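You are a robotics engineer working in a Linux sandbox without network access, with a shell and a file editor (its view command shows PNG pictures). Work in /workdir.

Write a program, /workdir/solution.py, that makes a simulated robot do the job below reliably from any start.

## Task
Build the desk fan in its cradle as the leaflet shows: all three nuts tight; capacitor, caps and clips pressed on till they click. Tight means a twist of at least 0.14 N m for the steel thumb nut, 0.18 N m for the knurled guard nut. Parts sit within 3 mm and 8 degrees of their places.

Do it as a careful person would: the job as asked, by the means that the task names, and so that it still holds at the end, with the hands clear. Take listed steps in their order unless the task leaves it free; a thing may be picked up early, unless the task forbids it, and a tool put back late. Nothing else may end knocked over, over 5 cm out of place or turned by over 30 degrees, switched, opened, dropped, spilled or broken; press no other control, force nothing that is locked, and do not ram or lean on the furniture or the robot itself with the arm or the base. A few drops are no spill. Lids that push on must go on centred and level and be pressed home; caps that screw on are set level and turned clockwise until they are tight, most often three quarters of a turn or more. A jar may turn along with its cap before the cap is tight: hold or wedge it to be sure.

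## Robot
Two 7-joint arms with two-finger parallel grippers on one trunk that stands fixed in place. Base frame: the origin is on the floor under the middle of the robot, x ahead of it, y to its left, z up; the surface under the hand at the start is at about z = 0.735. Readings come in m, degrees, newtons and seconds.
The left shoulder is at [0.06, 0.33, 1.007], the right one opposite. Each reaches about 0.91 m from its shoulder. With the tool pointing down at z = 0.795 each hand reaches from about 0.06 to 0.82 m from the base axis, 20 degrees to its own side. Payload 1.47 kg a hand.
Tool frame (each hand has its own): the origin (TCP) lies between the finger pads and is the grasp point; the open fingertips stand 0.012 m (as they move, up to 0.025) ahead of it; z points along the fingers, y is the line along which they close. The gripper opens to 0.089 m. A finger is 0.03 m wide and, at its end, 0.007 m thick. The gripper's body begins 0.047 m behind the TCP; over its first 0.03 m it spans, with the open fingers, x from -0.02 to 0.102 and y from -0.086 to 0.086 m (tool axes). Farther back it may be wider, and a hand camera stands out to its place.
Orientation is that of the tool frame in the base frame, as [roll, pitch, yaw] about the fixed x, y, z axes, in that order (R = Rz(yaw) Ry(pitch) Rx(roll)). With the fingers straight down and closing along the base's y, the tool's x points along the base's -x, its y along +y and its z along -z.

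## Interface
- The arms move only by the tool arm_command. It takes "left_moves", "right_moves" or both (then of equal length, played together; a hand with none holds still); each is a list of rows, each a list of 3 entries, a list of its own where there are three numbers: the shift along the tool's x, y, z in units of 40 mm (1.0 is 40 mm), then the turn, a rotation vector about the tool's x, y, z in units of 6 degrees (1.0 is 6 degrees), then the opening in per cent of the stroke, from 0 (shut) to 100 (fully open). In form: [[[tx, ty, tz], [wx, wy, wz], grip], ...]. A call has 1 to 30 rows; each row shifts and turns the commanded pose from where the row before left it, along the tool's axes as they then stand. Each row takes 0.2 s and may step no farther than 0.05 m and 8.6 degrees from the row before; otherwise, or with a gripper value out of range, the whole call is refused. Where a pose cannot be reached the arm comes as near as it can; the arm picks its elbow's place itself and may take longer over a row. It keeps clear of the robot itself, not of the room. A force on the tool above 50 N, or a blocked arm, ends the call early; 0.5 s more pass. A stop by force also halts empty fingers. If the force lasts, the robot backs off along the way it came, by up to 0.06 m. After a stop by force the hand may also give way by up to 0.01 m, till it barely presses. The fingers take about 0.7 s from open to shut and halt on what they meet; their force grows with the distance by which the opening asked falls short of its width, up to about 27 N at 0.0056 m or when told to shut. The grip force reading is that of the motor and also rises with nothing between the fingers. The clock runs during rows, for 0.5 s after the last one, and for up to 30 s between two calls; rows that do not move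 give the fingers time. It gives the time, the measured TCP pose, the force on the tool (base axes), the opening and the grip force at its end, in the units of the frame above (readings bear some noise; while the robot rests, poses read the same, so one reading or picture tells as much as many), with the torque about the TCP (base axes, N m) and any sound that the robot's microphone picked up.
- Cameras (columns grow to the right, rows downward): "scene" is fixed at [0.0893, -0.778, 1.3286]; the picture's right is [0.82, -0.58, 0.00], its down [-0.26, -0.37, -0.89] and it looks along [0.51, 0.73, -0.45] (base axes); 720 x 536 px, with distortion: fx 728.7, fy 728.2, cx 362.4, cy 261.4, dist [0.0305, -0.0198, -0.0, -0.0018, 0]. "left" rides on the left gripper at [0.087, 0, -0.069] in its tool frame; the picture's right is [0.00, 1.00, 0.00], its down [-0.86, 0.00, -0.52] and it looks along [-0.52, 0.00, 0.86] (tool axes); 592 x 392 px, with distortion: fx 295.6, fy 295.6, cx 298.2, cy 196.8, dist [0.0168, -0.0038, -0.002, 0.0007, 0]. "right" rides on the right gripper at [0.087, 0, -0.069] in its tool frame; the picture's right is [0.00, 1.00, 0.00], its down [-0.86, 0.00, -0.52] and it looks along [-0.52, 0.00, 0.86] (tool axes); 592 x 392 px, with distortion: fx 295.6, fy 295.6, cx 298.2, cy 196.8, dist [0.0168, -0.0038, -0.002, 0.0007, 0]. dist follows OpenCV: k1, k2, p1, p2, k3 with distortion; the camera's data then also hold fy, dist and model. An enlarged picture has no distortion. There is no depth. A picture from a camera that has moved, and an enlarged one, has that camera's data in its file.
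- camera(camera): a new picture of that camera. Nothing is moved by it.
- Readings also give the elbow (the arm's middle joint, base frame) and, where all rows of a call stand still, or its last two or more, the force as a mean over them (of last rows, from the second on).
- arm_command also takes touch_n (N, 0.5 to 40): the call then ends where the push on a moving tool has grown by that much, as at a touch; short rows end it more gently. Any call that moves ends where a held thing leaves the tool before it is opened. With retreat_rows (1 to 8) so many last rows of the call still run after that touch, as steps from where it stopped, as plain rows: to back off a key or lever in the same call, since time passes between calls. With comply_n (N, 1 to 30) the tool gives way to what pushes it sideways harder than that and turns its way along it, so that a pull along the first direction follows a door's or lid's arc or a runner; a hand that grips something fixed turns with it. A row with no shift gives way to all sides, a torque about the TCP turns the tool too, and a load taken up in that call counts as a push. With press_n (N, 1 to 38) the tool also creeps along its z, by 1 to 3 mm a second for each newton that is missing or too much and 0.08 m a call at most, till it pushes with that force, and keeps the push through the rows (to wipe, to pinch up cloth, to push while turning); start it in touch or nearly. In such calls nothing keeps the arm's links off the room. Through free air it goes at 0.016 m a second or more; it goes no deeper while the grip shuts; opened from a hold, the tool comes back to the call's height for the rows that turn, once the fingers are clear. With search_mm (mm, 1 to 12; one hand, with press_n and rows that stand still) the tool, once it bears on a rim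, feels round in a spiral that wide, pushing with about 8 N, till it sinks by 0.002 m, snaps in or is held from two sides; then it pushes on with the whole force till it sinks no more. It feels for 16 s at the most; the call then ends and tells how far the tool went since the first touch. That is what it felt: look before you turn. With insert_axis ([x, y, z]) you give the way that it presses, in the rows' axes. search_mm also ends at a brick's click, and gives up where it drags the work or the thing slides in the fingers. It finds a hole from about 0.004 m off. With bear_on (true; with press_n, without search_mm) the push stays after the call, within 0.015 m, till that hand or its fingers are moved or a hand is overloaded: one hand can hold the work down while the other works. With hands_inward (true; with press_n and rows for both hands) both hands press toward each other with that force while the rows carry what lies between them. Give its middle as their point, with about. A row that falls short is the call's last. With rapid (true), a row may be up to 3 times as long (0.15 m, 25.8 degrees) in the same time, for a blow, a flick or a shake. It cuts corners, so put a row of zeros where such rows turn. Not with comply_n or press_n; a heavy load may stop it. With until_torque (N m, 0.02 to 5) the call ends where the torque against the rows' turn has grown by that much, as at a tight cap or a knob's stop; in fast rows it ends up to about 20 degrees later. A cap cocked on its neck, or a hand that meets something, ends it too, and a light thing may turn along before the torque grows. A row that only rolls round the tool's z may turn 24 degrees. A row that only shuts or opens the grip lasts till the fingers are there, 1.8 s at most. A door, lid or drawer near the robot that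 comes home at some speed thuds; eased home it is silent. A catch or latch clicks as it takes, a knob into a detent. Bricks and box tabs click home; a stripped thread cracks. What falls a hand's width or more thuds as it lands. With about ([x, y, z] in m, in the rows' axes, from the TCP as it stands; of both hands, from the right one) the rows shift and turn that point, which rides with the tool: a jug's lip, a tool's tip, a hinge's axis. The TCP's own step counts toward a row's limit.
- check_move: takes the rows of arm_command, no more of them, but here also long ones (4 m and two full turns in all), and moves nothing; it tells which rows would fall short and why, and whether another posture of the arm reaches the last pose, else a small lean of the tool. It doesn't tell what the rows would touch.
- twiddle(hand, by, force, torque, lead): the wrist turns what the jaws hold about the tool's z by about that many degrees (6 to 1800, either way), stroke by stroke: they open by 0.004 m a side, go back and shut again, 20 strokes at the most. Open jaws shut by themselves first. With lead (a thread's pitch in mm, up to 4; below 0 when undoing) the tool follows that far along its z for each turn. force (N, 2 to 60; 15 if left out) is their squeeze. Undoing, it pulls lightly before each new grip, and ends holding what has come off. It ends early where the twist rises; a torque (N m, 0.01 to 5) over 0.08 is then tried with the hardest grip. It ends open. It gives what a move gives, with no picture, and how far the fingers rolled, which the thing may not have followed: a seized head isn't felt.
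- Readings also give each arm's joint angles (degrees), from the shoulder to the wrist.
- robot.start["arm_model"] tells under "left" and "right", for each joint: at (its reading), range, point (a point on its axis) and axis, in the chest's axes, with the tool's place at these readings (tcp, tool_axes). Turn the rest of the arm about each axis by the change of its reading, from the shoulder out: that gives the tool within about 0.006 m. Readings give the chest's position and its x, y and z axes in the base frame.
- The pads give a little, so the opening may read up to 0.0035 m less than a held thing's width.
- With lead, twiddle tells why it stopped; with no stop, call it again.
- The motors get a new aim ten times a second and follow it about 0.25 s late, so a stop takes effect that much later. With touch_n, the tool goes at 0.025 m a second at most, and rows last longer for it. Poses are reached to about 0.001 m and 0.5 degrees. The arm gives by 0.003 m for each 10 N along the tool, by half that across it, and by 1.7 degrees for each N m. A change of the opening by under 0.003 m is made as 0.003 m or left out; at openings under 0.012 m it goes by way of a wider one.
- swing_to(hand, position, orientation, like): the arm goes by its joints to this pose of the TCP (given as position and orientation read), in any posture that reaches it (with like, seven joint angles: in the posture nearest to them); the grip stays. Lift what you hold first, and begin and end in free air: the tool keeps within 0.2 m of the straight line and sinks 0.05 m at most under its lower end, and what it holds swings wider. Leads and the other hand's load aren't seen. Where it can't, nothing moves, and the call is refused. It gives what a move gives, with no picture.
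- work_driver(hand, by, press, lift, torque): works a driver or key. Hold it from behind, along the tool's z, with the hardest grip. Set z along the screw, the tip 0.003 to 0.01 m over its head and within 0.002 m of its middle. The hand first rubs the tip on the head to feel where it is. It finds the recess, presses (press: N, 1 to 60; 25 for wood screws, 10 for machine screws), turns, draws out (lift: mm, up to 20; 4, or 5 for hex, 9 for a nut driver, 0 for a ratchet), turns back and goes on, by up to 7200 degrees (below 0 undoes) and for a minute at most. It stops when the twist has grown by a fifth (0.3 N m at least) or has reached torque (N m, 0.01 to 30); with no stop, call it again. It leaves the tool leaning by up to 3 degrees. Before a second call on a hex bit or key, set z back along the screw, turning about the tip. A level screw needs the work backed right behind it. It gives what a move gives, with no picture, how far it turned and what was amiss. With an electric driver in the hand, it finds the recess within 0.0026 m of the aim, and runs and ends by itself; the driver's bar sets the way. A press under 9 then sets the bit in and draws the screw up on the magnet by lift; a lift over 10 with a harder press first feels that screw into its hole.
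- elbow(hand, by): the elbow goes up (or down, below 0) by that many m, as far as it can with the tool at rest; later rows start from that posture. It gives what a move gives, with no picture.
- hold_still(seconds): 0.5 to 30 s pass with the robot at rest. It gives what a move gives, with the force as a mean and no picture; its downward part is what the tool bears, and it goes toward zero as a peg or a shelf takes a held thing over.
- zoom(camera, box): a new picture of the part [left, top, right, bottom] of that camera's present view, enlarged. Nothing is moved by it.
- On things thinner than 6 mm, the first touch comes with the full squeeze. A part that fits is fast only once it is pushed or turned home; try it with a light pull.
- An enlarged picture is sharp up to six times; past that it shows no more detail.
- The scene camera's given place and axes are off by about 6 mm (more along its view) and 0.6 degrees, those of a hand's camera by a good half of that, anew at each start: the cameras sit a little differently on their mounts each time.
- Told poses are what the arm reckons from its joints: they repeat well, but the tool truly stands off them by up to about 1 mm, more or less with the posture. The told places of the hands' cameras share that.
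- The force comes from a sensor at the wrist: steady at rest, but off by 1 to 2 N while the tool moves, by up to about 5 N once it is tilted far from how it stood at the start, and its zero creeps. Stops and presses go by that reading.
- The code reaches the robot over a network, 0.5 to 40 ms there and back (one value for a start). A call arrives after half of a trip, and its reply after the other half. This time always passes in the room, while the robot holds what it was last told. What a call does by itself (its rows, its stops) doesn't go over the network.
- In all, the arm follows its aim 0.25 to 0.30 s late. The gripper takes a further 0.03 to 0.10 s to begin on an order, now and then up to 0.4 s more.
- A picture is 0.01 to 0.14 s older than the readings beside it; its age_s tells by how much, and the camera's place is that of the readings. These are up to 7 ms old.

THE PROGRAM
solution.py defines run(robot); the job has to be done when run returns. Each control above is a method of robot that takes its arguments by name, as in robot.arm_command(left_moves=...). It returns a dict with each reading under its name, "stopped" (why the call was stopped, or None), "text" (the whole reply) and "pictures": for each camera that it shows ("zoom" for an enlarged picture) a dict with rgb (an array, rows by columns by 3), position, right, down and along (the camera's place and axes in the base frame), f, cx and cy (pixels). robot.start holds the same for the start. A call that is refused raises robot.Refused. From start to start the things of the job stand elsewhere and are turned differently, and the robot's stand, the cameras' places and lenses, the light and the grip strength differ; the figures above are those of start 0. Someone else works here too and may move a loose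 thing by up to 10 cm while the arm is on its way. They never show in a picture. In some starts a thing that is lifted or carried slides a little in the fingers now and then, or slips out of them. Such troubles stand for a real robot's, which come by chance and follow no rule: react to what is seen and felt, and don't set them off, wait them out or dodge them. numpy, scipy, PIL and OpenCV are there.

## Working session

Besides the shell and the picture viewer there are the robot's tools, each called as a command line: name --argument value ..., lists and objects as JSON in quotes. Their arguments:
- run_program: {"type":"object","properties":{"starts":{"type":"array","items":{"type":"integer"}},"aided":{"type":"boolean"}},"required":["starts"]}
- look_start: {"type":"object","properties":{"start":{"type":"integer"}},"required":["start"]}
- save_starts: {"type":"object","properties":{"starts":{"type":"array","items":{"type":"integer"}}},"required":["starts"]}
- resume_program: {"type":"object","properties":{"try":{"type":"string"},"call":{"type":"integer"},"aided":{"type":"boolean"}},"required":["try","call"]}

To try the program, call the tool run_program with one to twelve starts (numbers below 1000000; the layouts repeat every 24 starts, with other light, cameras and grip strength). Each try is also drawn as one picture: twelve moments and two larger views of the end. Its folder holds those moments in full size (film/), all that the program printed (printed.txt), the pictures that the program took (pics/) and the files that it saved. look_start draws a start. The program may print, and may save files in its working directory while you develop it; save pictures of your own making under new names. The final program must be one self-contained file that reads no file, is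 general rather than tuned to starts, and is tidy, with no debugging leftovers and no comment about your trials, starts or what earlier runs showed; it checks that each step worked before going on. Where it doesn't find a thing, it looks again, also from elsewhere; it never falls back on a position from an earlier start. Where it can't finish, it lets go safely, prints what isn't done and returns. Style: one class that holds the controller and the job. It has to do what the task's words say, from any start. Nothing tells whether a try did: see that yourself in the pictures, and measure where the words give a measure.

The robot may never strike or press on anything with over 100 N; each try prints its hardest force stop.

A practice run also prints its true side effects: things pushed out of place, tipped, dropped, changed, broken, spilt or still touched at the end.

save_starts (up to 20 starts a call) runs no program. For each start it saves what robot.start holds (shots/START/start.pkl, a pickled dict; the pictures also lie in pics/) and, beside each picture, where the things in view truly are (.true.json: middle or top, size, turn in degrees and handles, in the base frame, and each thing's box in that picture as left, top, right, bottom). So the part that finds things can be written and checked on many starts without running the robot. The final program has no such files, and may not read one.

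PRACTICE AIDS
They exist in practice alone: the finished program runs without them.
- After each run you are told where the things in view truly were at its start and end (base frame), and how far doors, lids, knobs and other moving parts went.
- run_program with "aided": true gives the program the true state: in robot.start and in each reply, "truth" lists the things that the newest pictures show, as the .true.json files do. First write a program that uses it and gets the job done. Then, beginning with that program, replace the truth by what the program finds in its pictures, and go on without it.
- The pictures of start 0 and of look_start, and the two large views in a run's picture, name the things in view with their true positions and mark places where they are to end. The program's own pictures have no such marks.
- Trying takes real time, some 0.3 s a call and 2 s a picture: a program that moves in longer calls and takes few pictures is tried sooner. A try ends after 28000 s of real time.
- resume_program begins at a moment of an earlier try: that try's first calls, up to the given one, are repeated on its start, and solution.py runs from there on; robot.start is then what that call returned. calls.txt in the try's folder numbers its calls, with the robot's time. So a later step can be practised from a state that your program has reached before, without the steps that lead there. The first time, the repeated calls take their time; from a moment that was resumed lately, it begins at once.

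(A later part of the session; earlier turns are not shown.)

```bash
cd /workdir; cat src/g_look.py src/h_plan.py
```

```text
    # ------------------------------------------------------------ looking

    def picture(self, hand, box):
        shot = self.robot.zoom(camera=hand, box=[int(side) for side in box])["pictures"]["zoom"]
        told = shifted(camera_pose(shot), self.offset[hand])
        self.tool[hand] = told @ inverse(CAMERA)
        picture = develop(shot, hand, self.tool[hand], self.width(hand))
        picture.told = told
        picture.pose = picture.told @ self.mount[hand]
        return picture

    def look(self, hand, point, radius):
        """An enlarged picture of all that lies within a radius of a point."""
        lens = self.lens[hand]
        local = apply(inverse(self.tool[hand] @ CAMERA @ self.mount[hand]), point)
        size = np.array(lens["rgb"].shape[1::-1])
        half = np.minimum(max(1.15 * lens["f"] * radius / local[2], 33) * np.array([1.25, 1]), size / 2)
        middle = np.clip(local[:2] / local[2] * lens["f"] + (lens["cx"], lens["cy"]), half, size - half)
        return self.picture(hand, np.round(np.r_[middle - half, middle + half]))

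    def look_at(self, hand, kind, pose):
        return self.look(hand, apply(pose, kind.shape.middle), max(kind.shape.radius + 0.01, 0.03))

    def survey(self, places):
        """Pictures from high above places on the bench."""
        pictures, axes = [], tool_axes(0, -20)
        for hand in HANDS:
            for x, y in places:
                goal = frame((x, y, self.table + 0.4) - axes @ CAMERA[:3, 3], axes)
                if (y >= 0) != (hand == "left") or self.posture(hand, goal) is None:
                    continue
                if self.cradle:
                    self.go_looking(hand, goal)
                else:
                    self.swing(hand, goal)
                pictures += [self.picture(hand, (left, 0, left + 300, 250)) for left in (30, 262)]
            if not self.cradle:
                self.park(hand)
        return pictures

    def circle_round(self, middle, radius):
        """Pictures, from several sides, of all that lies within a radius of a point."""
        def viewpoints(hand):
            outward = bearing(middle - self.shoulder[hand])
            for azimuth in (-150, -75, 0, 75, 150):
                tools = (facing(middle, outward + azimuth, *view) for view in product((8, -10, -31), (0.25, 0.32)))
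                yield from islice((tool for tool in tools if self.can_hover(hand, tool)), 1)

        tours = {hand: list(viewpoints(hand)) for hand in HANDS if SIDE[hand] * middle[1] > -0.08}
        hand = max(tours, key=lambda hand: (len(tours[hand]), hand == self.working))
        tools = tours[hand][::1 if wrist_turn(self.shoulder[hand], self.aim[hand]) < 0 else -1]
        return [self.look(self.go_looking(hand, tool), middle, radius) for tool in tools]

    def can_hover(self, hand, tool):
        return self.posture(hand, tool) is not None and not self.lifts(hand, [tool])[0]

    def go_looking(self, hand, tool):
        self.take_turn(hand)
        self.opening[hand] = STROKE
        self.travel(hand, tool)
        return hand

    def on_bench(self, points):
        if not self.cradle:
            return 0.35 < points[0] < 0.85 and abs(points[1]) < 0.3
        x, y, _ = apply(inverse(self.cradle.pose), points).T / MM
        taken = np.any([(x0 < x) & (x < x1) & (y0 < y) & (y < y1) for x0, x1, y0, y1, _, _ in NEIGHBOURS], axis=0)
        return (x > -520) & (x < 390) & (y > np.where(abs(x) < 220, -200, -300)) & (y < 390) & ~taken

    def find(self, pictures, kind):
        """The things of a kind that rest on the bench apart from the known ones, the likeliest first."""
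        tree, sightings = cKDTree(self.cloud(self.things)), []

        def free(picture, point):
            sight = point + np.outer(np.linspace(-0.1, 0.4, 70), picture.pose[:3, 3] - point)
            return self.on_bench(point) and tree.query(sight, distance_upper_bound=5 * MM)[0].min() > 5 * MM

        for picture, rest in product(pictures, kind.rests):
            for pose in search(picture, kind, resting(kind, self.table, rest), lambda point: free(picture, point)):
                pose, score, seen = likeness(picture, kind, pose, self.things)
                if score * seen > 0.25 and free(picture, apply(pose, kind.spot).mean(0)):
                    sightings.append(loose(kind, pose, score * seen))
        sightings = sorted(sightings, key=lambda thing: -thing.score)[:14]
        for thing in sightings:
            thing.score = agreement(pictures, thing, self.things)
        return distinct(sightings)

    def likely_places(self, pictures, kind, most, near):
        """Where on the bench, or on anything on it, the pictures hint at a part; `near` is a point and a radius."""
        tree, reach = cKDTree(self.cloud(self.things)), min(kind.shape.radius, 0.04)
        pace = max(3 * MM, reach / 5)
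        ground = apply(self.cradle.pose, list(product(np.arange(-0.52, 0.39, pace), np.arange(-0.3, 0.39, pace), [0])))
        ground = ground[self.on_bench(ground) & (np.linalg.norm((ground - near[0])[:, :2], axis=1) < near[1])]
        beside = cKDTree(tree.data[:, :2]).query(ground[:, :2], distance_upper_bound=reach)[0] < reach
        points = np.vstack([ground[beside | (height < reach)] + height * UP for height in np.arange(5 * MM, 0.19, pace)])
        gaps = tree.query(points, distance_upper_bound=reach + pace)[0]
        points = points[(gaps > 4 * MM) & (np.minimum(gaps, points[:, 2] - self.table) < reach + pace)]
        votes, places = colour_votes(pictures, kind, points, self.things), []
        while len(places) < most and votes.max(initial=0) > 0.08:
            places.append(points[votes.argmax()])
            votes[np.linalg.norm(points - places[-1], axis=1) < 1.2 * reach] = 0
        return places

    def hunt(self, pictures, kind, places):
        """Fits a part, fallen any way up, near each of the places and on its peg; the likeliest come first."""
        spot, pace = kind.spot.mean(0), max(2.5 * MM, kind.shape.radius / 11)
        reach = min(kind.shape.radius, 0.025)
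        grid = pace * np.array(list(product(range(-int(reach / pace), int(reach / pace) + 1), repeat=3)))
        grid, trials = grid[np.linalg.norm(grid, axis=1) <= reach], []
        for place in places:
            over_board = box_distance(BOARD[None], apply(inverse(self.cradle.pose), [place]) * (1, 1, 0))[0] == 0
            rests = [upright((0, 0, 0), yaw) @ resting(kind, self.table + BOARD[5] * over_board, rest)
                     for rest in tumbles(kind) for yaw in range(0, 360 if 90 in rest else kind.period or 1, 15)]
            rests = [shifted(rest, (place - apply(rest, spot)) * (1, 1, 0)) for rest in rests]
            trials.append((rests, grid[grid[:, 2] == 0], [4, 4, 0.5, 0, 0, 15], 0.04))
            trials.append(([frame(place - axes @ spot, axes) for axes in attitudes(kind)], grid, [4, 4, 4, 20, 20, 20], 0))
        step = self.steps_left()[0]
        if step.kind is kind:
            ends = [np.eye(4), upended(kind)][:1 + (UPSIDE_DOWN in tumbles(kind))]
            seeds = [self.cradle.pose @ step.seat @ upright((0, 0, 0), yaw) @ end
                     for end in ends for yaw in (range(0, 120, 8) if kind is PROPELLER else [0])]
            heights = np.arange(0, step.entry - step.seat[2, 3] + 3 * MM, 2 * MM)
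            trials.append((seeds, np.outer(heights, UP), [1, 1, 3, 4, 4, 4], 0.04))
        found = []
        for seeds, offsets, freedom, bonus in trials:
            others = self.others(Record(pose=seeds[0]))
            views = [picture for picture in pictures if in_view(picture, apply(seeds[0], [spot]))[0]]
            for seed in best_seeds(views, kind, seeds, offsets, 0.6 * pace)[:4 * bool(views)]:
                pose, support = fit(views, kind.shape, seed, freedom, 1.1 * pace / MM, others)
                room = 1 if freedom[0] == 1 else self.room(kind, pose, others)
                found.append(loose(kind, pose, room * merit(views, kind, pose, support, others) + bonus))
        return distinct(thing for thing in found if not self.known(thing))

    def room(self, kind, pose, others):
        """One where a part would be clear of the bench and of the other things, less where it would be in them."""
        skin = apply(pose, kind.shape.skin)
        sunk = [inside(other.kind.shape, apply(inverse(other.pose), skin)) for other in others]
        return 1 - 3 * np.any(sunk + [skin[:, 2] < self.table - 2 * MM], axis=0).mean()

    def known(self, thing):
        """Whether a sighting is just one of the known things over again."""
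        return any(np.linalg.norm(centre(other) - centre(thing)) < 0.6 * min(other.kind.shape.radius, thing.kind.shape.radius)
                   for other in self.things if other.kind is thing.kind or not other.seated)

    def sightings(self, kind, pictures, lost):
        """Close looks at where a part might be: first by the pictures at hand, then by new ones of all the bench."""
        tried, radius = [np.zeros(3)], kind.shape.radius
        for views in (None, *VIEWS)[not pictures:]:
            pictures = self.survey(views) if views else pictures
            near = (centre(lost), 0.15) if lost and not views else (centre(self.cradle), 1.0)
            places = self.likely_places(pictures, kind, 6 if radius < 0.03 else 2, near)
            for guess in distinct(self.find(pictures, kind) + self.hunt(pictures, kind, places))[:3]:
                if guess.score > 0.2 and np.linalg.norm(tried - centre(guess), axis=1).min() > 0.008:
                    tried.append(centre(guess))
                    close = self.circle_round(centre(guess), max(radius + 0.012, 0.03))
                    places = [apply(guess.pose, kind.spot).mean(0)]
                    places += self.likely_places(close, kind, 1, (centre(guess), radius + 0.02))
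                    for thing in self.hunt(close, kind, places)[:1]:
                        self.read_label(close, thing)
                        yield thing

    def retrieve(self, kind, pictures, lost=None):
        """Looks for a part that has fallen or been moved, till it is sure of it or has looked everywhere."""
        best = Record(score=0.3)
        for thing in self.sightings(kind, pictures, lost):
            best = max(best, thing, key=lambda thing: thing.score)
            if best.score > 0.42:
                break
        if best.score > 0.3:
            self.things.append(best)

    def calibrate(self, hand):
        """Looks at the cradle from all round, to learn how the camera sits and where this arm has the cradle."""
        middle, pictures = apply(self.cradle.pose, (0, 0, 0.035)), []
        outward = bearing(middle - self.shoulder[hand])
        for azimuth, tilt in ((-140, -15), (-80, 8), (-40, -31), (0, 8), (40, -31), (80, 8), (140, -15)):
            tool = facing(middle, outward + azimuth, tilt, 0.25)
            if self.can_hover(hand, tool):
                pictures.append(self.look(self.go_looking(hand, tool), middle, 0.08))
        pose = self.cradle.pose
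        for reach in (9, 3):
            pose, support = fit(pictures, CRADLE.shape, pose, [9, 9, 3, 0, 0, 2], reach, mount_freedom=[4] * 3 + [0.4] * 3)
        if support < 0.3:
            raise RuntimeError(f"the {hand} camera could not be calibrated on the cradle")
        self.mount[hand] = inverse(pictures[0].told) @ pictures[0].pose
        return pose

    def get_bearings(self):
        """Finds the cradle, makes both arms agree on its place, and finds the parts."""
        for hand in HANDS:
            self.park(hand)
        pictures = self.survey(VIEWS[0])
        found = self.find(pictures, CRADLE) or self.find(self.survey(VIEWS[1]), CRADLE)
        if not found:
            raise RuntimeError("the cradle was not found")
        self.cradle = found[0]
        self.cradle.seated, self.things = True, [self.cradle]
        seen = {hand: self.calibrate(hand) for hand in HANDS}
        self.cradle.pose = shifted(seen["left"], (seen["right"] - seen["left"])[:3, 3] / 2)
        self.table = self.cradle.pose[2, 3]
        for hand in HANDS:
            self.offset[hand] = (self.cradle.pose - seen[hand])[:3, 3]
            self.aim[hand] = shifted(self.aim[hand], self.offset[hand])
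        self.note(self.reading)
        for picture in pictures:
            picture.pose = shifted(picture.told, self.offset[picture.hand]) @ self.mount[picture.hand]
        self.take_stock(pictures)

    def take_stock(self, pictures):
        """Finds all of the parts."""
        for kind in LOOSE:
            self.things += self.find(pictures, kind)[:kind.count]
        for thing in self.things:
            if thing.kind is CAPACITOR:
                self.read_label(self.circle_round(centre(thing), 0.03), thing)
        for kind in (kind for kind in LOOSE if kind is not STAND):
            for _ in range(kind.count - sum(thing.kind is kind for thing in self.things)):
                self.retrieve(kind, pictures)

    def missing(self, pictures, thing):
        """Whether a loose thing is gone from its place in the pictures that should show it."""
        others, shape = self.others(thing), thing.kind.shape
        views = [picture for picture in pictures if in_view(picture, apply(thing.pose, shape.points), others).mean() > 0.8]
        return len(views) > 1 and fit(views, shape, thing.pose, [2, 2, 0.5, 0, 0, 2], 2.5, others)[1] < 0.27 * thing.kind.clarity

    def read_label(self, pictures, thing):
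        """Tells the capacitor's top from its bottom by the lettering."""
        if thing.kind is CAPACITOR:
            poses = thing.pose, thing.pose @ upended(CAPACITOR)
            thing.pose = max(poses, key=lambda pose: lettering(pictures, pose, self.others(thing)))

    # ------------------------------------------------------------ planning

    def strain(self, hand, tools, rise):
        """What each tool pose, and the one `rise` above it, asks of an arm; infinite where out of reach."""
        shoulder = self.shoulder[hand]
        length = np.maximum(stretch(shoulder, tools), stretch(shoulder, shifted(tools, rise * UP)))
        twist = np.abs(wrap(bearing(tools[:, :3, 1]) + 90 - bearing(wrist_line(shoulder, tools))))
        across = np.maximum(-SIDE[hand] * tools[:, 1, 3], 0)
        fine = ((length < ARM_LENGTH) & (twist < 163) & (across < 0.22)
                & (np.abs(tools[:, 2, 1]) < 0.2) & (tools[:, 2, 2] < -0.45))
        return np.where(fine, np.maximum(length - 0.6, 0) * 30 + (twist / 160) ** 2 + 5 * across, np.inf)

    def crowding(self, tool, width, opening, cloud):
        """What it costs to come down to a pose among the obstacles; infinite where the hand would touch them."""
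        boxes = np.vstack([hand_boxes(width)[:2], hand_boxes(opening)])
        middles, halves = apply(tool, boxes[:, :3] + boxes[:, 3:]) / 2 + tool[:3, 3] / 2, (boxes[:, 3:] - boxes[:, :3]) / 2
        low, high = (middles + sign * halves @ np.abs(tool[:3, :3].T) for sign in (-1, 1))
        if low[:4, 2].min() < self.table + MM or low[4:, 2].min() < self.table + 4 * MM:
            return np.inf
        cloud = cloud[np.all((cloud > low.min(0) - 0.007) & (cloud < high.max(0) + 0.007), axis=1)]
        gaps = np.full(len(boxes), 0.01)
        for rise in (0, 0.015, 0.04, 0.08):
            cloud = cloud[cloud[:, 2] > low[:, 2].min() + rise - 0.007]
            gaps = np.minimum(gaps, box_distance(boxes, apply(inverse(tool), cloud - rise * UP)))
            if gaps[:4].min() < 0.6 * MM or gaps[4:].min() < 2 * MM:
                return np.inf
        return (max(5 * MM - gaps[:4].min(), 0) + max(7 * MM - gaps[4:].min(), 0)) / (2 * MM)

    def plan(self, thing, start, goal, scene, rise=None):
        """The cheapest way to take a thing from one pose to another among the things of a scene, or None.

        With `rise` the goal is its final place, which it has to enter from that much higher.
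        """
        kind, cloud, best = thing.kind, self.obstacles(scene, thing), Record(cost=np.inf)
        clouds = [cloud[np.linalg.norm(cloud - pose[:3, 3], axis=1) < 0.3] for pose in (start, goal)]
        matching = np.subtract.outer(kind.yaws, kind.yaws) % (kind.period or 1) == 0
        limit = np.inf
        for way in pinches(kind, rise is not None, slant(start) > 45):
            if way.cost > min(best.cost, limit):
                break
            tools = start @ way.grips, goal @ way.grips
            corners = tools[1][:, 2, 3] + tools[1][:, 2, 2] * tip_reach(way.width) - PAD * np.abs(tools[1][:, 2, 0])
            fall = np.maximum(self.table + 1.5 * MM - corners, 0)
            tools[1][:, 2, 3] += fall
            falling = np.where(fall < 0.011, fall / MM, np.inf)
            strains = {hand: (self.strain(hand, tools[0], HOVER), self.strain(hand, tools[1], rise or 0.03) + falling)
                       for hand in HANDS}
            for gap in (5 * MM, 2.5 * MM):
                opening = way.width + 2 * gap

                @cache
                def crowd(side, index):
                    cost = self.crowding(tools[side][index], way.width, opening, clouds[side])
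                    return np.inf if cost == np.inf or not side and fouls(kind, way.grips[index], way.width, opening) else cost

                for hand, (taking, placing) in strains.items():
                    costs = np.add.outer(taking, placing) + way.cost + (gap < 4 * MM) + 0.3 * (hand != self.working)
                    for cost, a, b in sorted((costs[a, b], a, b) for a, b in np.argwhere(matching & (costs < best.cost))):
                        cost += crowd(0, a) if cost < best.cost else 0
                        cost += crowd(1, b) if cost < best.cost else 0
                        if cost < best.cost and all(self.posture(hand, tool) is not None for tool in (tools[0][a], tools[1][b])):
                            best = Record(cost=cost, hand=hand, way=way, grip=way.grips[a], opening=opening,
                                          goal=tools[1][b] @ inverse(way.grips[a]))
                            limit = min(limit, max(way.cost + 2.5, cost - 6))
        return best if best.cost < np.inf else None

    def plan_step(self, step, thing, start, scene):
        goal = shifted(self.cradle.pose @ step.seat, (step.release - step.seat[2, 3]) * UP)
        return self.plan(thing, start, goal, scene, step.entry - step.release + CLEARANCE)

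    def free_spots(self, thing):
        """Places well within reach, and clear of the finished fan, where a thing can be set down; the best first."""
        fan = Record(kind=REAR_GUARD, pose=self.cradle.pose)
        tree = cKDTree(self.obstacles(self.things + [fan], thing)[:, :2])
        spots = np.array(list(product(np.arange(0.37, 0.66, 0.02), np.arange(-0.34, 0.35, 0.02))))
        room = np.minimum(tree.query(spots)[0] - thing.kind.shape.radius, 0.06)
        merit = room - 0.05 * np.linalg.norm(spots - (0.48, thing.pose[1, 3] / 2), axis=1)
        return [np.r_[spots[k], 0] for k in np.argsort(-merit)[:24:8] if room[k] > 0.005]

    def plan_relay(self, step, thing, now, then):
        """A way to set a thing down where it can later be taken to its seat, or else where it can be stood up."""
        kind, spots = thing.kind, self.free_spots(thing)
        if not self.plan(thing, thing.pose, thing.pose, now):
            return None
        stand = [(STANDING, yaw) for yaw in ((90, 0, 45, 135) if kind.period else (0,))]
        lie = [(way_up, yaw) for way_up in tumbles(kind) if 90 in way_up for yaw in range(0, 360, 45)]
        stand = stand if kind is not ROTOR and slant(thing.pose) < 135 else []
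        lie = lie if kind is ROTOR or slant(thing.pose) > 45 else []
        for spot, (way_up, yaw) in [*product(spots, stand), *product(spots[:2], lie)]:
            rest = upright(spot, yaw) @ resting(kind, self.table, way_up)
            rest = shifted(rest, (spot - apply(rest, kind.shape.middle)) * (1, 1, 0))
            if way_up is STANDING or kind is ROTOR:
                onward = self.plan_step(step, thing, rest, then)
            else:
                onward = self.plan(thing, rest, upright(spot + self.table * UP, yaw), now)
            plan = onward and self.plan(thing, thing.pose, rest, now)
            if plan:
                return plan
        return None

    def part_for(self, step, scene):
        """The loose part for a step; of two, the one that is on its peg or else lies on that side."""
        side = self.cradle.pose[:2, :2] @ step.seat[:2, 3]
        spare = [thing for thing in scene if thing.kind is step.kind and not thing.seated]
        return max(spare, key=lambda thing: (self.depth(step, thing) < 1, thing.pose[:2, 3] @ side), default=None)

    def depth(self, step, thing):
        """How far a thing that is squarely on a step's peg has still to go down; infinite where it is not on it."""
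        off = inverse(self.cradle.pose @ step.seat) @ thing.pose
        turned_by = abs(wrap(bearing(off[:3, 0]), 180)) * (thing.kind.period == 180)
        square = np.linalg.norm(off[:2, 3]) < 2.5 * MM and slant(off) < 6 and turned_by < 6
        return off[2, 3] if square and off[2, 3] < step.entry - step.seat[2, 3] else np.inf

    def steps_left(self):
        return JOB[sum(thing.seated for thing in self.things if thing is not self.cradle):]

    def foresee(self):
        """Each step that is left, with its part and with the things as they will stand by then."""
        scene = self.things
        for step in self.steps_left():
            thing = self.part_for(step, scene)
            if thing:
                yield step, thing, scene
            scene = without(scene, thing) + [Record(kind=step.kind, pose=self.cradle.pose @ step.seat, seated=True)]
```

```bash
cd /workdir; cat src/i_job.py; cat dev/tail.py
```

```text
    # ------------------------------------------------------------ taking and placing

    def others(self, thing):
        return [other for other in self.things
                if other is not thing and np.linalg.norm((other.pose - thing.pose)[:3, 3]) < 0.22]

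    def seated(self, kind):
        return next(thing for thing in self.things if thing.kind is kind and thing.seated)

    def refit(self, pictures, thing, freedom, reach, least=0.32, **options):
        """Measures a thing anew, close to where it was; tells whether the pictures show it there."""
        others = self.others(thing)
        pose, support = fit(pictures, thing.kind.shape, thing.pose, freedom, reach, others, **options)
        shown = support > least - 0.15 * colour_share(pictures, thing.kind, pose, others)
        if shown:
            thing.pose = pose
        return shown

    def take(self, thing, plan):
        """Grips a thing as planned, after a close look at it."""
        hand, kind = plan.hand, thing.kind
        self.take_turn(hand)
        self.opening[hand] = min(plan.opening + 0.02, STROKE)
        self.travel(hand, shifted(thing.pose @ plan.grip, HOVER * UP))
        self.errand = thing
        level = [3, 3, 0.5, 0, 0, 3 * (kind.period > 0 or 45 < slant(thing.pose) < 135)]
        if not self.refit([self.look_at(hand, kind, thing.pose)], thing, level, 4):
            raise RuntimeError(f"the {kind.name} is not where it was")
        self.opening[hand] = plan.opening
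        self.move(hand, shifted(thing.pose @ plan.grip, 0.018 * UP), step=0.012)
        self.aim[hand] = self.tool[hand]
        if self.move(hand, thing.pose @ plan.grip, step=0.005, touch_n=6):
            raise RuntimeError(f"the fingers met something on the way to the {kind.name}")
        if self.off(hand, thing.pose @ plan.grip) > 3.5 * MM:
            raise RuntimeError(f"the arm fell short of the {kind.name}")
        if not self.refit([self.look_at(hand, kind, thing.pose)], thing, level, 1.5):
            raise RuntimeError(f"the {kind.name} is not between the fingers")
        self.play(hand, [0.0])
        gap = underside(thing) - self.table
        thing.overrated = gap if gap < 3.5 * MM else 0
        thing.held, thing.width, thing.support = inverse(self.tool[hand]) @ thing.pose, self.width(hand), 0.5
        if not -4.5 * MM < thing.width - plan.way.width < 2 * MM:
            self.play(hand, [plan.opening])
            raise RuntimeError(f"the fingers did not close on the {kind.name}")
        self.load[hand] = thing

    def lift(self, hand):
        """Lifts the load; a rotor that was lying gets room to swing down."""
        load = self.load[hand]
        self.rise(hand, 0.02, step=0.007)
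        if load.kind is ROTOR and slant(load.pose) > 45 and load.width < 0.02:
            self.move(hand, self.within_reach(hand, shifted(self.aim[hand], 0.06 * UP), ARM_LENGTH), step=0.02)
        self.weigh_up(hand)

    def weigh_up(self, hand):
        """Measures how the load sits in the fingers."""
        thing = self.load[hand]
        picture = self.look_at(hand, thing.kind, self.tool[hand] @ thing.held)
        tool = picture.tool
        thing.pose = tool @ thing.held
        axes, pivot = tool[:3, :3], apply(tool, (0, 0, 0.02))
        pose, support = fit([picture], thing.kind.shape, thing.pose, [0.6, 1, 0.6, 0.7, 1.5, 1], 2, axes=axes, pivot=pivot)
        slides = list(product((0, -4, 4), (0, 5), (0, -10, 10)))
        if thing.kind is ROTOR:
            slides += [(0, 0, pitch) for pitch in range(-65, 66, 6)]
        if thing.kind is ROTOR or support < min(thing.support - 0.1, 0.45):
            for x, z, pitch in slides:
                start = shifted(turned(thing.pose, pitch * axes[:, 1], pivot), axes @ (x, 0, z) * MM)
                trial = fit([picture], thing.kind.shape, start, [2, 1, 3, 2, 6, 5], 5, axes=axes, pivot=pivot)
                if trial[1] > support + 0.03:
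                    pose, support = trial
        if support > 0.25:
            thing.pose, thing.held, thing.support = pose, inverse(tool) @ pose, support

    def tool_for(self, hand, goal):
        """The tool pose that brings the load to a pose."""
        return goal @ inverse(self.load[hand].held)

    def height(self, hand):
        """How high the base of the load is above the bench."""
        load = self.load[hand]
        return (self.tool[hand] @ load.held)[2, 3] - load.overrated - self.table

    def let_go(self, hand, opening):
        self.load[hand] = None
        self.play(hand, [opening])

    def set_down(self, hand, goal, opening):
        """Sets the load down on the bench."""
        thing = self.load[hand]
        self.travel(hand, shifted(self.tool_for(hand, goal), 0.014 * UP))
        self.weigh_up(hand)
        self.move(hand, shifted(self.tool_for(hand, goal), -1 * MM * UP), step=0.003, touch_n=3)
        self.let_go(hand, opening)
        thing.pose = shifted(goal, (centre(thing) - apply(goal, thing.kind.shape.middle)) * (1, 1, 0))
        thing.pose[2, 3] -= underside(thing) - self.table
        self.rise(hand, HOVER)
        if not self.refit([self.look_at(hand, thing.kind, thing.pose)], thing, [3, 3, 0.5, 0, 0, 3], 3):
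            raise RuntimeError(f"the {thing.kind.name} did not stay as it was set down")
        self.errand = None

    def sight(self, hand, step):
        """How the part that carries the peg or hole stands off its due place, as this camera has it from here."""
        host = self.seated(step.host)
        mouth = apply(self.cradle.pose, np.r_[step.seat[:2, 3], step.entry])
        picture = self.look(hand, mouth, max(step.kind.shape.radius + 0.015, 0.05))
        play = [1, 1, 0] if host.kind is ROTOR else [0, 0, 0.3 if host is self.cradle else 1.5]
        pose, support = fit([picture], host.kind.shape, host.pose, [1, 1, 0.4] + play, 3, self.others(host),
                            pivot=host.pose[:3, 3])
        return pose @ inverse(host.pose) if support > 0.25 else np.eye(4)

    def lower(self, step, plan):
        """Brings the load over its peg or hole and lowers it till it bears."""
        hand, drift = plan.hand, np.eye(4)

        def at(height):
            level = self.table + height + self.load[hand].overrated
            place = np.r_[apply(drift, np.r_[plan.goal[:2, 3], level])[:2], level]
            return self.tool_for(hand, frame(place, turn(bearing(drift[:3, 0]) * UP) @ plan.goal[:3, :3]))

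        self.travel(hand, at(step.entry + CLEARANCE))
        self.weigh_up(hand)
        drift = self.sight(hand, step)
        self.move(hand, at(step.entry + 0.011))
        if not self.move(hand, at(step.entry + 4 * MM), step=2 * MM, touch_n=5):
            self.aim[hand] = self.tool[hand]
            heights = np.linspace(step.entry + 4 * MM, step.release - 3 * MM, int((step.entry - step.release) / 0.004) + 4)
            self.play(hand, [at(height) for height in heights[1:]], touch_n=6)

    def insert(self, step, plan):
        """Takes the load to its seat, feeling for the way in where it catches."""
        hand, self.clicked = plan.hand, False
        on_peg = self.depth(step, self.load[hand]) < np.inf
        if not on_peg:
            self.lift(hand)
        for attempt in range(3 + on_peg):
            if attempt or not on_peg:
                self.lower(step, plan)
            if self.height(hand) > step.release + 2.5 * MM:
                self.press(hand, 8, search_mm=3)
            if self.height(hand) < step.release + 2.5 * MM:
                return
            self.rise(hand, step.entry + CLEARANCE - self.height(hand), step=0.008)
        raise RuntimeError(f"the {step.kind.name} would not go home")

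    def press(self, hand, force, rows=2, **options):
        """Presses straight down."""
        self.play(hand, [self.aim[hand]] * rows, press_n=force, insert_axis=(-self.aim[hand][2, :3]).tolist(), **options)

    def click_home(self, step, hand):
        for force in (10, 15, 20, 26, 32):
            if not self.clicked:
                self.press(hand, force, rows=5)
        if not self.clicked:
            raise RuntimeError(f"the {step.kind.name} did not click")

    def screw(self, step, hand):
        """Turns a nut down in strokes of the wrist that keep the fingers' links off the rotor's shaft.

        The pads slip on a nut not far above its due torque, so the last strokes ask for less and less of a margin.
        """
        kind, seat, shoulder = step.kind, self.cradle.pose @ step.seat, self.shoulder[hand]
        tips = seat[:3, 3] + (5 if kind is NUT else 2.5) * MM * UP
        grips = [frame(tips + tip_reach(kind.width) * UP, seat[:3, :3] @ tool_axes(side)) for side in (0, 180)]
        middle = min(grips, key=lambda grip: abs(wrist_turn(shoulder, grip)))
        leaning = np.degrees(max(stretch(shoulder, middle) - ARM_LENGTH + 0.01, 0) / WRIST_BACK)
        middle = turned(middle, leaning * heading(bearing(wrist_line(shoulder, middle)) - 90), tips)
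        opening = kind.width + 5 * MM

        def stroke(start, end, pace):
            return [middle @ upright((0, 0, 0), angle) for angle in np.linspace(start, end, int(abs(end - start) / pace) + 2)]

        def angle():
            return bearing((inverse(middle) @ self.aim[hand])[:3, 0])

        def regrip():
            self.play(hand, [opening] + stroke(angle(), -65, 23)[1:] + [0.0])
            if self.width(hand) < kind.width - 4.5 * MM:
                raise RuntimeError(f"the {kind.name} is not on its thread")

        self.load[hand] = None
        self.play(hand, [opening] + self.line(hand, self.aim[hand], middle, step=0.005))
        self.aim[hand] = shifted(self.aim[hand], (self.tool[hand] - self.aim[hand])[:3, 3] / 2)
        for _ in range(32):
            regrip()
            if self.play(hand, stroke(-65, 65, 23)[1:], until_torque=0.11):
                for margin in (1.4, 1.3, 1.2, 1.1):
                    regrip()
                    if self.play(hand, stroke(-65, 35, 4)[1:], until_torque=margin * step.finish):
                        return self.play(hand, [opening] + stroke(angle(), 0, 23)[1:])
        raise RuntimeError(f"the {kind.name} does not get tight")

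    # ------------------------------------------------------------ the job

    def relay(self, thing, plan):
        self.take(thing, plan)
        self.lift(plan.hand)
        self.set_down(plan.hand, plan.goal, plan.opening)

    def lay_out(self):
        """Moves the parts that could not be taken to their seats when their turn comes, while there is still room."""
        for step, thing, scene in self.foresee():
            for _ in range(4):
                thing.ready = thing.ready or self.plan_step(step, thing, thing.pose, scene) is not None
                plan = None if thing.ready else self.plan_relay(step, thing, self.things, scene)
                if plan is None:
                    break
                self.relay(thing, plan)

    def make_room(self, step, thing):
        """Moves away a part that keeps the hand from a thing."""
        tree, rest = cKDTree(apply(thing.pose, thing.kind.shape.skin)), self.things
        near = [(tree.query(apply(other.pose, other.kind.shape.skin))[0].min(), later, other, scene)
                for later, other, scene in self.foresee() if other is not thing]
        for _, later, other, scene in sorted(near, key=lambda entry: entry[0])[:3]:
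            rest = without(rest, other)
            if self.plan_step(step, thing, thing.pose, rest) or self.plan_relay(step, thing, rest, rest):
                plan = self.plan_relay(later, other, self.things, scene)
                if plan:
                    return self.relay(other, plan)
        self.errand = thing
        raise RuntimeError(f"there is no room to take the {thing.kind.name}")

    def prepare(self, step):
        """A step's part and the plan for it, after moving whatever has to be moved first."""
        for _ in range(5):
            self.lay_out()
            thing = self.part_for(step, self.things)
            if thing is None:
                raise RuntimeError(f"the {step.kind.name} was not found")
            plan = self.plan_step(step, thing, thing.pose, self.things)
            if plan:
                return thing, plan
            if not thing.ready:
                self.make_room(step, thing)
            thing.ready = False
        raise RuntimeError(f"there is no way to take the {step.kind.name} to its seat")

    def fit_part(self, step):
        """Takes a step's part to its seat, makes it fast, and looks whether it sits there."""
        kind, thing = step.kind, self.part_for(step, self.things)
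        if thing and (not step.finish or self.secured is step) and self.depth(step, thing) < SEATED:
            return self.book(step, thing)
        thing, plan = self.prepare(step)
        hand = plan.hand
        self.take(thing, plan)
        self.insert(step, plan)
        if step.finish == "click":
            self.click_home(step, hand)
        if step.finish in (None, "click"):
            self.let_go(hand, plan.opening)
        else:
            self.screw(step, hand)
        self.secured = step
        self.rise(hand, 0.05)
        thing.pose = shifted(plan.goal, (step.seat[2, 3] - step.release) * UP)
        picture = self.look_at(hand, kind, thing.pose)
        if (not self.refit([picture], thing, [0.6, 0.6, 3, 2, 2, 2], 3, least=0.43, pivot=thing.pose[:3, 3])
                or self.depth(step, thing) > SEATED):
            raise RuntimeError(f"the {kind.name} is not seen on its seat")
        self.book(step, thing)

    def book(self, step, thing):
        """Counts a part as fitted."""
        thing.pose = upright((self.cradle.pose @ step.seat)[:3, 3], bearing(thing.pose[:3, 0]))
        thing.seated, self.errand = True, None

    def empty_hand(self):
        """Sets down what the working hand still holds, and lifts the hand clear."""
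        hand = self.working
        if hand is None:
            return
        thing = self.load[hand]
        if not thing and self.opening[hand] == 0 and self.width(hand) > 2 * MM:
            self.play(hand, [self.width(hand) + 6 * MM])
        self.rise(hand, 0.05)
        if thing:
            foot = np.r_[centre(thing)[:2], underside(thing) - self.table]
            goals = [shifted(thing.pose, spot - foot) for spot in self.free_spots(thing)]
            goal = min(goals, key=lambda goal: self.strain(hand, self.tool_for(hand, goal)[None], HOVER)[0])
            self.set_down(hand, goal, thing.width + 0.01)

    def recover(self, step):
        """After a setback: empties the hand, and finds the part that was being handled and any that it has moved."""
        self.empty_hand()
        lost = self.errand
        if lost:
            self.things = without(self.things, lost)
            pictures = self.circle_round(np.r_[centre(lost)[:2], (self.table + centre(lost)[2]) / 2], 0.13)
            moved = [thing for thing in self.things if not thing.seated and self.missing(pictures, thing)]
            self.things, self.errand = without(self.things, *moved), None
            for thing in [lost] + moved:
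                self.retrieve(thing.kind, pictures, thing)
        elif not self.part_for(step, self.things):
            self.retrieve(step.kind, [])

    def persist(self, step):
        """Does a step, with new tries after setbacks."""
        for attempt in range(12):
            try:
                if attempt:
                    self.recover(step)
                return self.fit_part(step)
            except RuntimeError as setback:
                print(f"Setback: {setback}.")
        raise RuntimeError(f"the {step.kind.name} could not be fitted")

    def build(self):
        try:
            self.get_bearings()
            for step in JOB:
                self.persist(step)
            print("The fan is built.")
        except (RuntimeError, self.robot.Refused) as failure:
            print(f"Stopped: {failure}. Not fitted:", ", ".join(step.kind.name for step in self.steps_left()))
        try:
            self.empty_hand()
            if self.working:
                self.park(self.working)
        except (RuntimeError, self.robot.Refused) as failure:
            print(f"The hand could not be parked: {failure}.")


def run(robot):
    FanBuilder(robot).build()


# ======== dev tail
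import pickle, json, os, time, traceback
cv2.setNumThreads(1)
np.set_printoptions(precision=1, suppress=True, linewidth=200)
_log = open('log.txt', 'w', buffering=1)
def L(*a): _log.write(' '.join(f'{x:.2f}' if isinstance(x, float) else str(x) for x in a) + '\n')
_K = {k.name: k for k in LOOSE + [CRADLE]}
class Spy:
    def __init__(s, r, n=0): s.r, s.n, s.start, s.Refused = r, n, r.start, r.Refused
    def __getattr__(s, name):
        def call(**kw):
            s.n += 1
            out = getattr(s.r, name)(**kw)
            if out.get('truth') and name == 'zoom': _T.append(out['truth'])
            if name not in ('zoom', 'camera', 'check_move'):
                h = kw.get('hand') or ('left' if 'left_moves' in kw else 'right')
                opt = {k: v for k, v in kw.items() if k not in ('left_moves', 'right_moves', 'like', 'position', 'orientation', 'hand', 'insert_axis')}
                extra = {k: v for k, v in out.items() if k not in ('text', 'pictures', 'truth', 'clock', 'stopped', 'chest position', 'chest axes', 'stops so far') and not k.startswith(('left', 'right', 'stopped'))}
                L(f'    #{s.n}', name[:5], h[0], len(kw.get(h + '_moves', [])), opt or '', 't', out['clock'], np.array(out[h + '_position']) * 1000, 'F', out[h + '_contact_force'], 'T', out[h + '_ft_torque'][2], 'az', round(out[h + '_orientation'][2]), 'j3', round(out[h + '_joint angles'][2]), 'w', round(out[h + '_width'] * 1000, 1), out[h + '_gripper_force'], (out['stopped'] or '').replace('it sank and bears again, or is held from two sides', 'SANK').replace('the force on the tool changed by as much as was asked', 'TOUCH').split('; the commanded')[0], extra or '')
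                if name == 'twiddle': L('      ', ' | '.join(x for x in out['text'].split('\n') if not x.startswith(('left_', 'right_', 'chest', 'clock'))))
            elif out.get('heard'): L('HEARD in zoom', out['heard'])
            return out
        return call
class P(pickle.Pickler):
    def persistent_id(s, o): return o.name if isinstance(o, Record) and hasattr(o, 'spot') else None
class U(pickle.Unpickler):
    def persistent_load(s, n): return _K[n]
def checkpoint(b, name):
    for t in b.things: t.__dict__.pop('picture', None)
    d = {k: v for k, v in b.__dict__.items() if k != 'robot'}; d['n'] = b.robot.n
    P(open(f'ck_{name}.pkl', 'wb')).dump(d); L(f'== checkpoint {name} call {b.robot.n}')
_fit, _count, _B = fit, [0], [None]
def fit(pictures, shape, pose, freedom, reach=3.0, others=(), **kw):
    out, sup = _fit(pictures, shape, pose, freedom, reach, others, **kw)
    if traceback.extract_stack()[-2].name not in ('likeness', 'hunt', '_ret', '<listcomp>', '<genexpr>') and (reach != 5 or sup > 0.45):
        ax = kw.get('axes', np.eye(3)); kind = next((k for k in _K.values() if k.shape is shape), None); _count[0] += 1
        pv = apply(inverse(pose), kw['pivot']) if kw.get('pivot') is not None else shape.middle
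        rel = apply(inverse(_B[0].cradle.pose), out[:3, 3]) * 1000
        L(f'  fit{_count[0]}', traceback.extract_stack()[-2].name.replace('refit', traceback.extract_stack()[-3].name), kind and kind.name, 'sup', float(sup), 'col', float(colour_share(pictures, kind, out, others)) if kind else '', 'd', (apply(out, pv) - apply(pose, pv)) @ ax * 1000, rotation_vector(out @ inverse(pose)) @ ax, 'at', rel, 'slant', float(slant(out)))
        p = pictures[-1]; im = p.rgb[:, :, ::-1].astype('u1').copy()
        for u in outline(p, shape, out, others)[1]: cv2.circle(im, tuple(int(a * 16) for a in u), 14, (255, 0, 255), -1, cv2.LINE_AA, 4)
        cv2.imwrite(f'f{_count[0]:03d}.jpg', im)
        P(open(f'f{_count[0]:03d}.pkl', 'wb')).dump(dict(pic={k: (v.astype('u1') if k == 'rgb' else v) for k, v in p.__dict__.items() if k not in ('tone', 'slopes', 'masks')}, kind=kind, pose=pose, out=out, others=[Record(kind=o.kind, pose=o.pose) for o in others], cradle=_B[0].cradle.pose))
    return out, sup
def _wrap(name, show):
    f = getattr(FanBuilder, name)
    def g(self, *a, **k):
        t0 = time.time(); out = f(self, *a, **k); L(' ', name, f'{time.time() - t0:.0f}s', *show(self, a, out)); return out
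    setattr(FanBuilder, name, g)
_wrap('insert', lambda b, a, o: ['height', b.height(a[1].hand) * 1000])
_wrap('plan_relay', lambda b, a, o: [a[1].kind.name, o and (o.goal[:2, 3] * 1000, round(slant(o.goal)))])
_wrap('calibrate', lambda b, a, o: [a[0], o[:3, 3] * 1000, float(bearing(o[:3, 0])), b.mount[a[0]][:3, 3] * 1000, rotation_vector(b.mount[a[0]]).round(2).tolist()])
_ns = [0]
def _stock(b, a, o):
    _ns[0] += 1
    P(open(f'survey{_ns[0]}.pkl', 'wb')).dump(dict(things=b.things, pics=[{k: (v.astype('u1') if k == 'rgb' else v) for k, v in p.__dict__.items() if k not in ('tone', 'slopes', 'masks')} for p in a[0]]))
    return ['; '.join(f'{t.kind.name} {t.score:.2f} {(centre(t)[:2] * 1000).round()} {slant(t.pose):.0f}' for t in b.things if not t.seated)]
_wrap('take_stock', _stock)
_T = []
def _dump(ps): return [{k: (v.astype('u1') if k == 'rgb' else v) for k, v in p.__dict__.items() if k not in ('tone', 'slopes', 'masks')} for p in ps]
_nh = [0]; _hunt = FanBuilder.hunt
def _h(self, pictures, kind, places):
    t0 = time.time(); out = _hunt(self, pictures, kind, places); _nh[0] += 1
    P(open(f'hunt{_nh[0]}.pkl', 'wb')).dump(dict(things=self.things, pics=_dump(pictures), kind=kind, places=places, out=out, truth=_truth(self, kind), lost=self.__dict__.get('_lost')))
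    L(f'  hunt{_nh[0]}', kind.name, len(pictures), f'{time.time() - t0:.0f}s', '; '.join(f'{t.score:.2f} {(apply(inverse(self.cradle.pose), centre(t)) * 1000).round()} s{slant(t.pose):.0f}' for t in out[:3]))
    return out
FanBuilder.hunt = _h
def _truth(b, kind):
    word = {'rear guard': 'rear', 'front guard': 'front', 'guard nut': 'guard nut', 'guard clip': 'clip', 'badge cap': 'badge', 'spinner cap': 'spinner'}.get(kind.name, kind.name.split()[-1])
    if kind is NUT: word = 'thumb nut'
    seen = {}
    for T in _T:
        for t in (T['things'] if isinstance(T, dict) else T):
            if word in t['name'] and all(np.linalg.norm(centre(o) - t['centre']) > 0.008 for o in b.things if o.kind is kind): seen = t
    return seen
_retrieve = FanBuilder.retrieve
def _ret(self, kind, pictures, *a):
    n = len(self.things); _retrieve(self, kind, pictures, *a)
    got = self.things.pop() if len(self.things) > n else None; t = _truth(self, kind)
    L('  RETRIEVE', kind.name, got and ((apply(inverse(self.cradle.pose), centre(got)) * 1000).round(), round(slant(got.pose)), round(float(got.score), 2)), 'TRUE', t and ((apply(inverse(self.cradle.pose), t['centre']) * 1000).round(), t.get('tilt'), t.get('yaw')))
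    tilt = t and t.get('tilt', 0)
    if t and _cfg.get('help') and (not got or np.linalg.norm(centre(got) - t['centre']) > 0.006 or min(abs(slant(got.pose) - tilt), abs(180 - slant(got.pose) - tilt) + 999 * (not reversible(kind))) > 15):
        c = np.array(t['centre']) + (self.table - 0.735) * UP; close = self.circle_round(c, max(kind.shape.radius + 0.012, 0.03)); others = self.others(Record(pose=frame(c)))
        R = [turn(tilt * heading(a)) @ turn(y * UP) for a in range(0, 360, 15)[:1 + 99 * (5 < tilt < 175)] for y in range(0, kind.period or 1, 10)]
        S = best_seeds(close, kind, [frame(c - r @ kind.shape.middle, r) for r in R], np.zeros((1, 3)), 1.5 * MM)[:6]
        pose, sup = max([fit(close, kind.shape, s, [2, 2, 2, 3, 3, 8], 3, others) for s in S], key=lambda r: r[1])
        _nh[0] += 1; got = loose(kind, pose, sup); self.read_label(close, got)
        P(open(f'hunt{_nh[0]}.pkl', 'wb')).dump(dict(things=self.things, pics=_dump(close), kind=kind, places=[c], out=[got], truth=t))
        L(f'  HELPED hunt{_nh[0]}', float(sup), round(slant(got.pose)))
    if got: self.things.append(got)
FanBuilder.retrieve = _ret
_recover = FanBuilder.recover
def _rec(self, step):
    _T.clear(); self._lost = self.errand and self.errand.pose; _recover(self, step)
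FanBuilder.recover = _rec
_play = FanBuilder.play; _rng = np.random.default_rng(); _drops = {}
def _pl(self, hand, rows, **options):
    load = self.load[hand]
    if load and _cfg.get('drop') and len(JOB) - len(self.steps_left()) >= _cfg.get('from', 0) and load.kind.name not in _cfg.get('spare', '') and not options and self.opening[hand] == 0 and all(np.ndim(r) for r in rows) and _drops.get(id(self.steps_left()[0]), 0) < _cfg.get('most', 1):
        near = [np.linalg.norm((r @ load.held - self.cradle.pose)[:2, 3]) < 0.04 + load.kind.shape.radius for r in rows]
        hits = [k for k in range(len(rows)) if _rng.random() < _cfg['drop'] * (1 + _cfg.get('near', 0) * near[k])]
        if hits:
            k = hits[0]; key = id(self.steps_left()[0]); _drops[key] = _drops.get(key, 0) + 1
            L('  DROP', load.kind.name, 'at', (apply(inverse(self.cradle.pose), (rows[k] @ load.held)[:3, 3]) * 1000).round(), 'row', k, 'of', len(rows))
            part, steps, before = rows[:k + 3], [], self.aim[hand]
            for j, row in enumerate(part + [part[-1]] * 2):
                st = inverse(before) @ row; before = row
                steps.append([(st[:3, 3] / 0.04).tolist(), (rotation_vector(st) / 6).tolist(), 100 * (load.width + 0.008) / STROKE if j >= k else 0.0])
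            while steps: self.note(self.robot.arm_command(**{hand + '_moves': steps[:30]})); steps = steps[30:]
            self.aim[hand] = before; self.load[hand] = None; _play(self, hand, [shifted(before, 0.01 * UP)]); load.pose = before @ load.held
            raise RuntimeError(f'the {load.kind.name} was dropped on purpose')
    return _play(self, hand, rows, **options)
FanBuilder.play = _pl
_print = print
def print(*a): L('PRINT', *a); _print(*a)
_take = FanBuilder.take
def _t(self, thing, o):
    L(' take', thing.kind.name, centre(thing) * 1000, (o.hand, round(float(o.cost), 1), o.way.tilt, o.way.offset, float(o.way.floor * 1000), 'open', round(o.opening * 1000), 'az', round(attitude(thing.pose @ o.grip)[1]), round(attitude(o.goal @ o.grip)[1])))
    return _take(self, thing, o)
FanBuilder.take = _t
_persist = FanBuilder.persist
def _p(self, step):
    i = next(k for k, s in enumerate(JOB) if s is step)
    if i < _cfg.get('first', 0) or i >= _cfg.get('last', 99): return
    if not _cfg.get('ck') and i == 0: checkpoint(self, 0)
    L('STEP', i, step.kind.name, 'clock', self.reading['clock'], 'real', round(time.time() - _t0))
    try: _persist(self, step)
    except RuntimeError as e:
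        if not _cfg.get('skip') or among(step.kind, STATOR, ROTOR, BELL): raise
        L('SKIPPED', e); self.empty_hand(); t = self.part_for(step, self.things)
        if t: self.things = [o for o in self.things if o is not t]
        self.things.append(Record(kind=step.kind, pose=self.cradle.pose @ step.seat, seated=True)); self.errand = None
    checkpoint(self, i + 1)
FanBuilder.persist = _p
def run(robot):
    global _cfg, _t0
    cfg = _cfg = json.load(open('/workdir/dev/cfg.json')); _t0 = time.time()
    if cfg.get('ck'):
        d = U(open(cfg['ck'], 'rb')).load(); b = FanBuilder.__new__(FanBuilder); n = d.pop('n'); b.secured = None; b.__dict__.update(d); b.robot = Spy(robot, n); b.tool = {}; b.note(robot.start if 'left_position' in robot.start else b.reading)
        b.get_bearings = lambda: b.__dict__.pop('get_bearings')
    else: b = FanBuilder(Spy(robot))
    _B[0] = b
    try:
        if cfg.get('extra'): exec(open(cfg['extra']).read(), dict(globals(), b=b))
        else: b.build()
    except Exception:
        L(traceback.format_exc()); _print(traceback.format_exc()[-300:])
    L('END clock', b.reading['clock'], 'real', round(time.time() - _t0))
```

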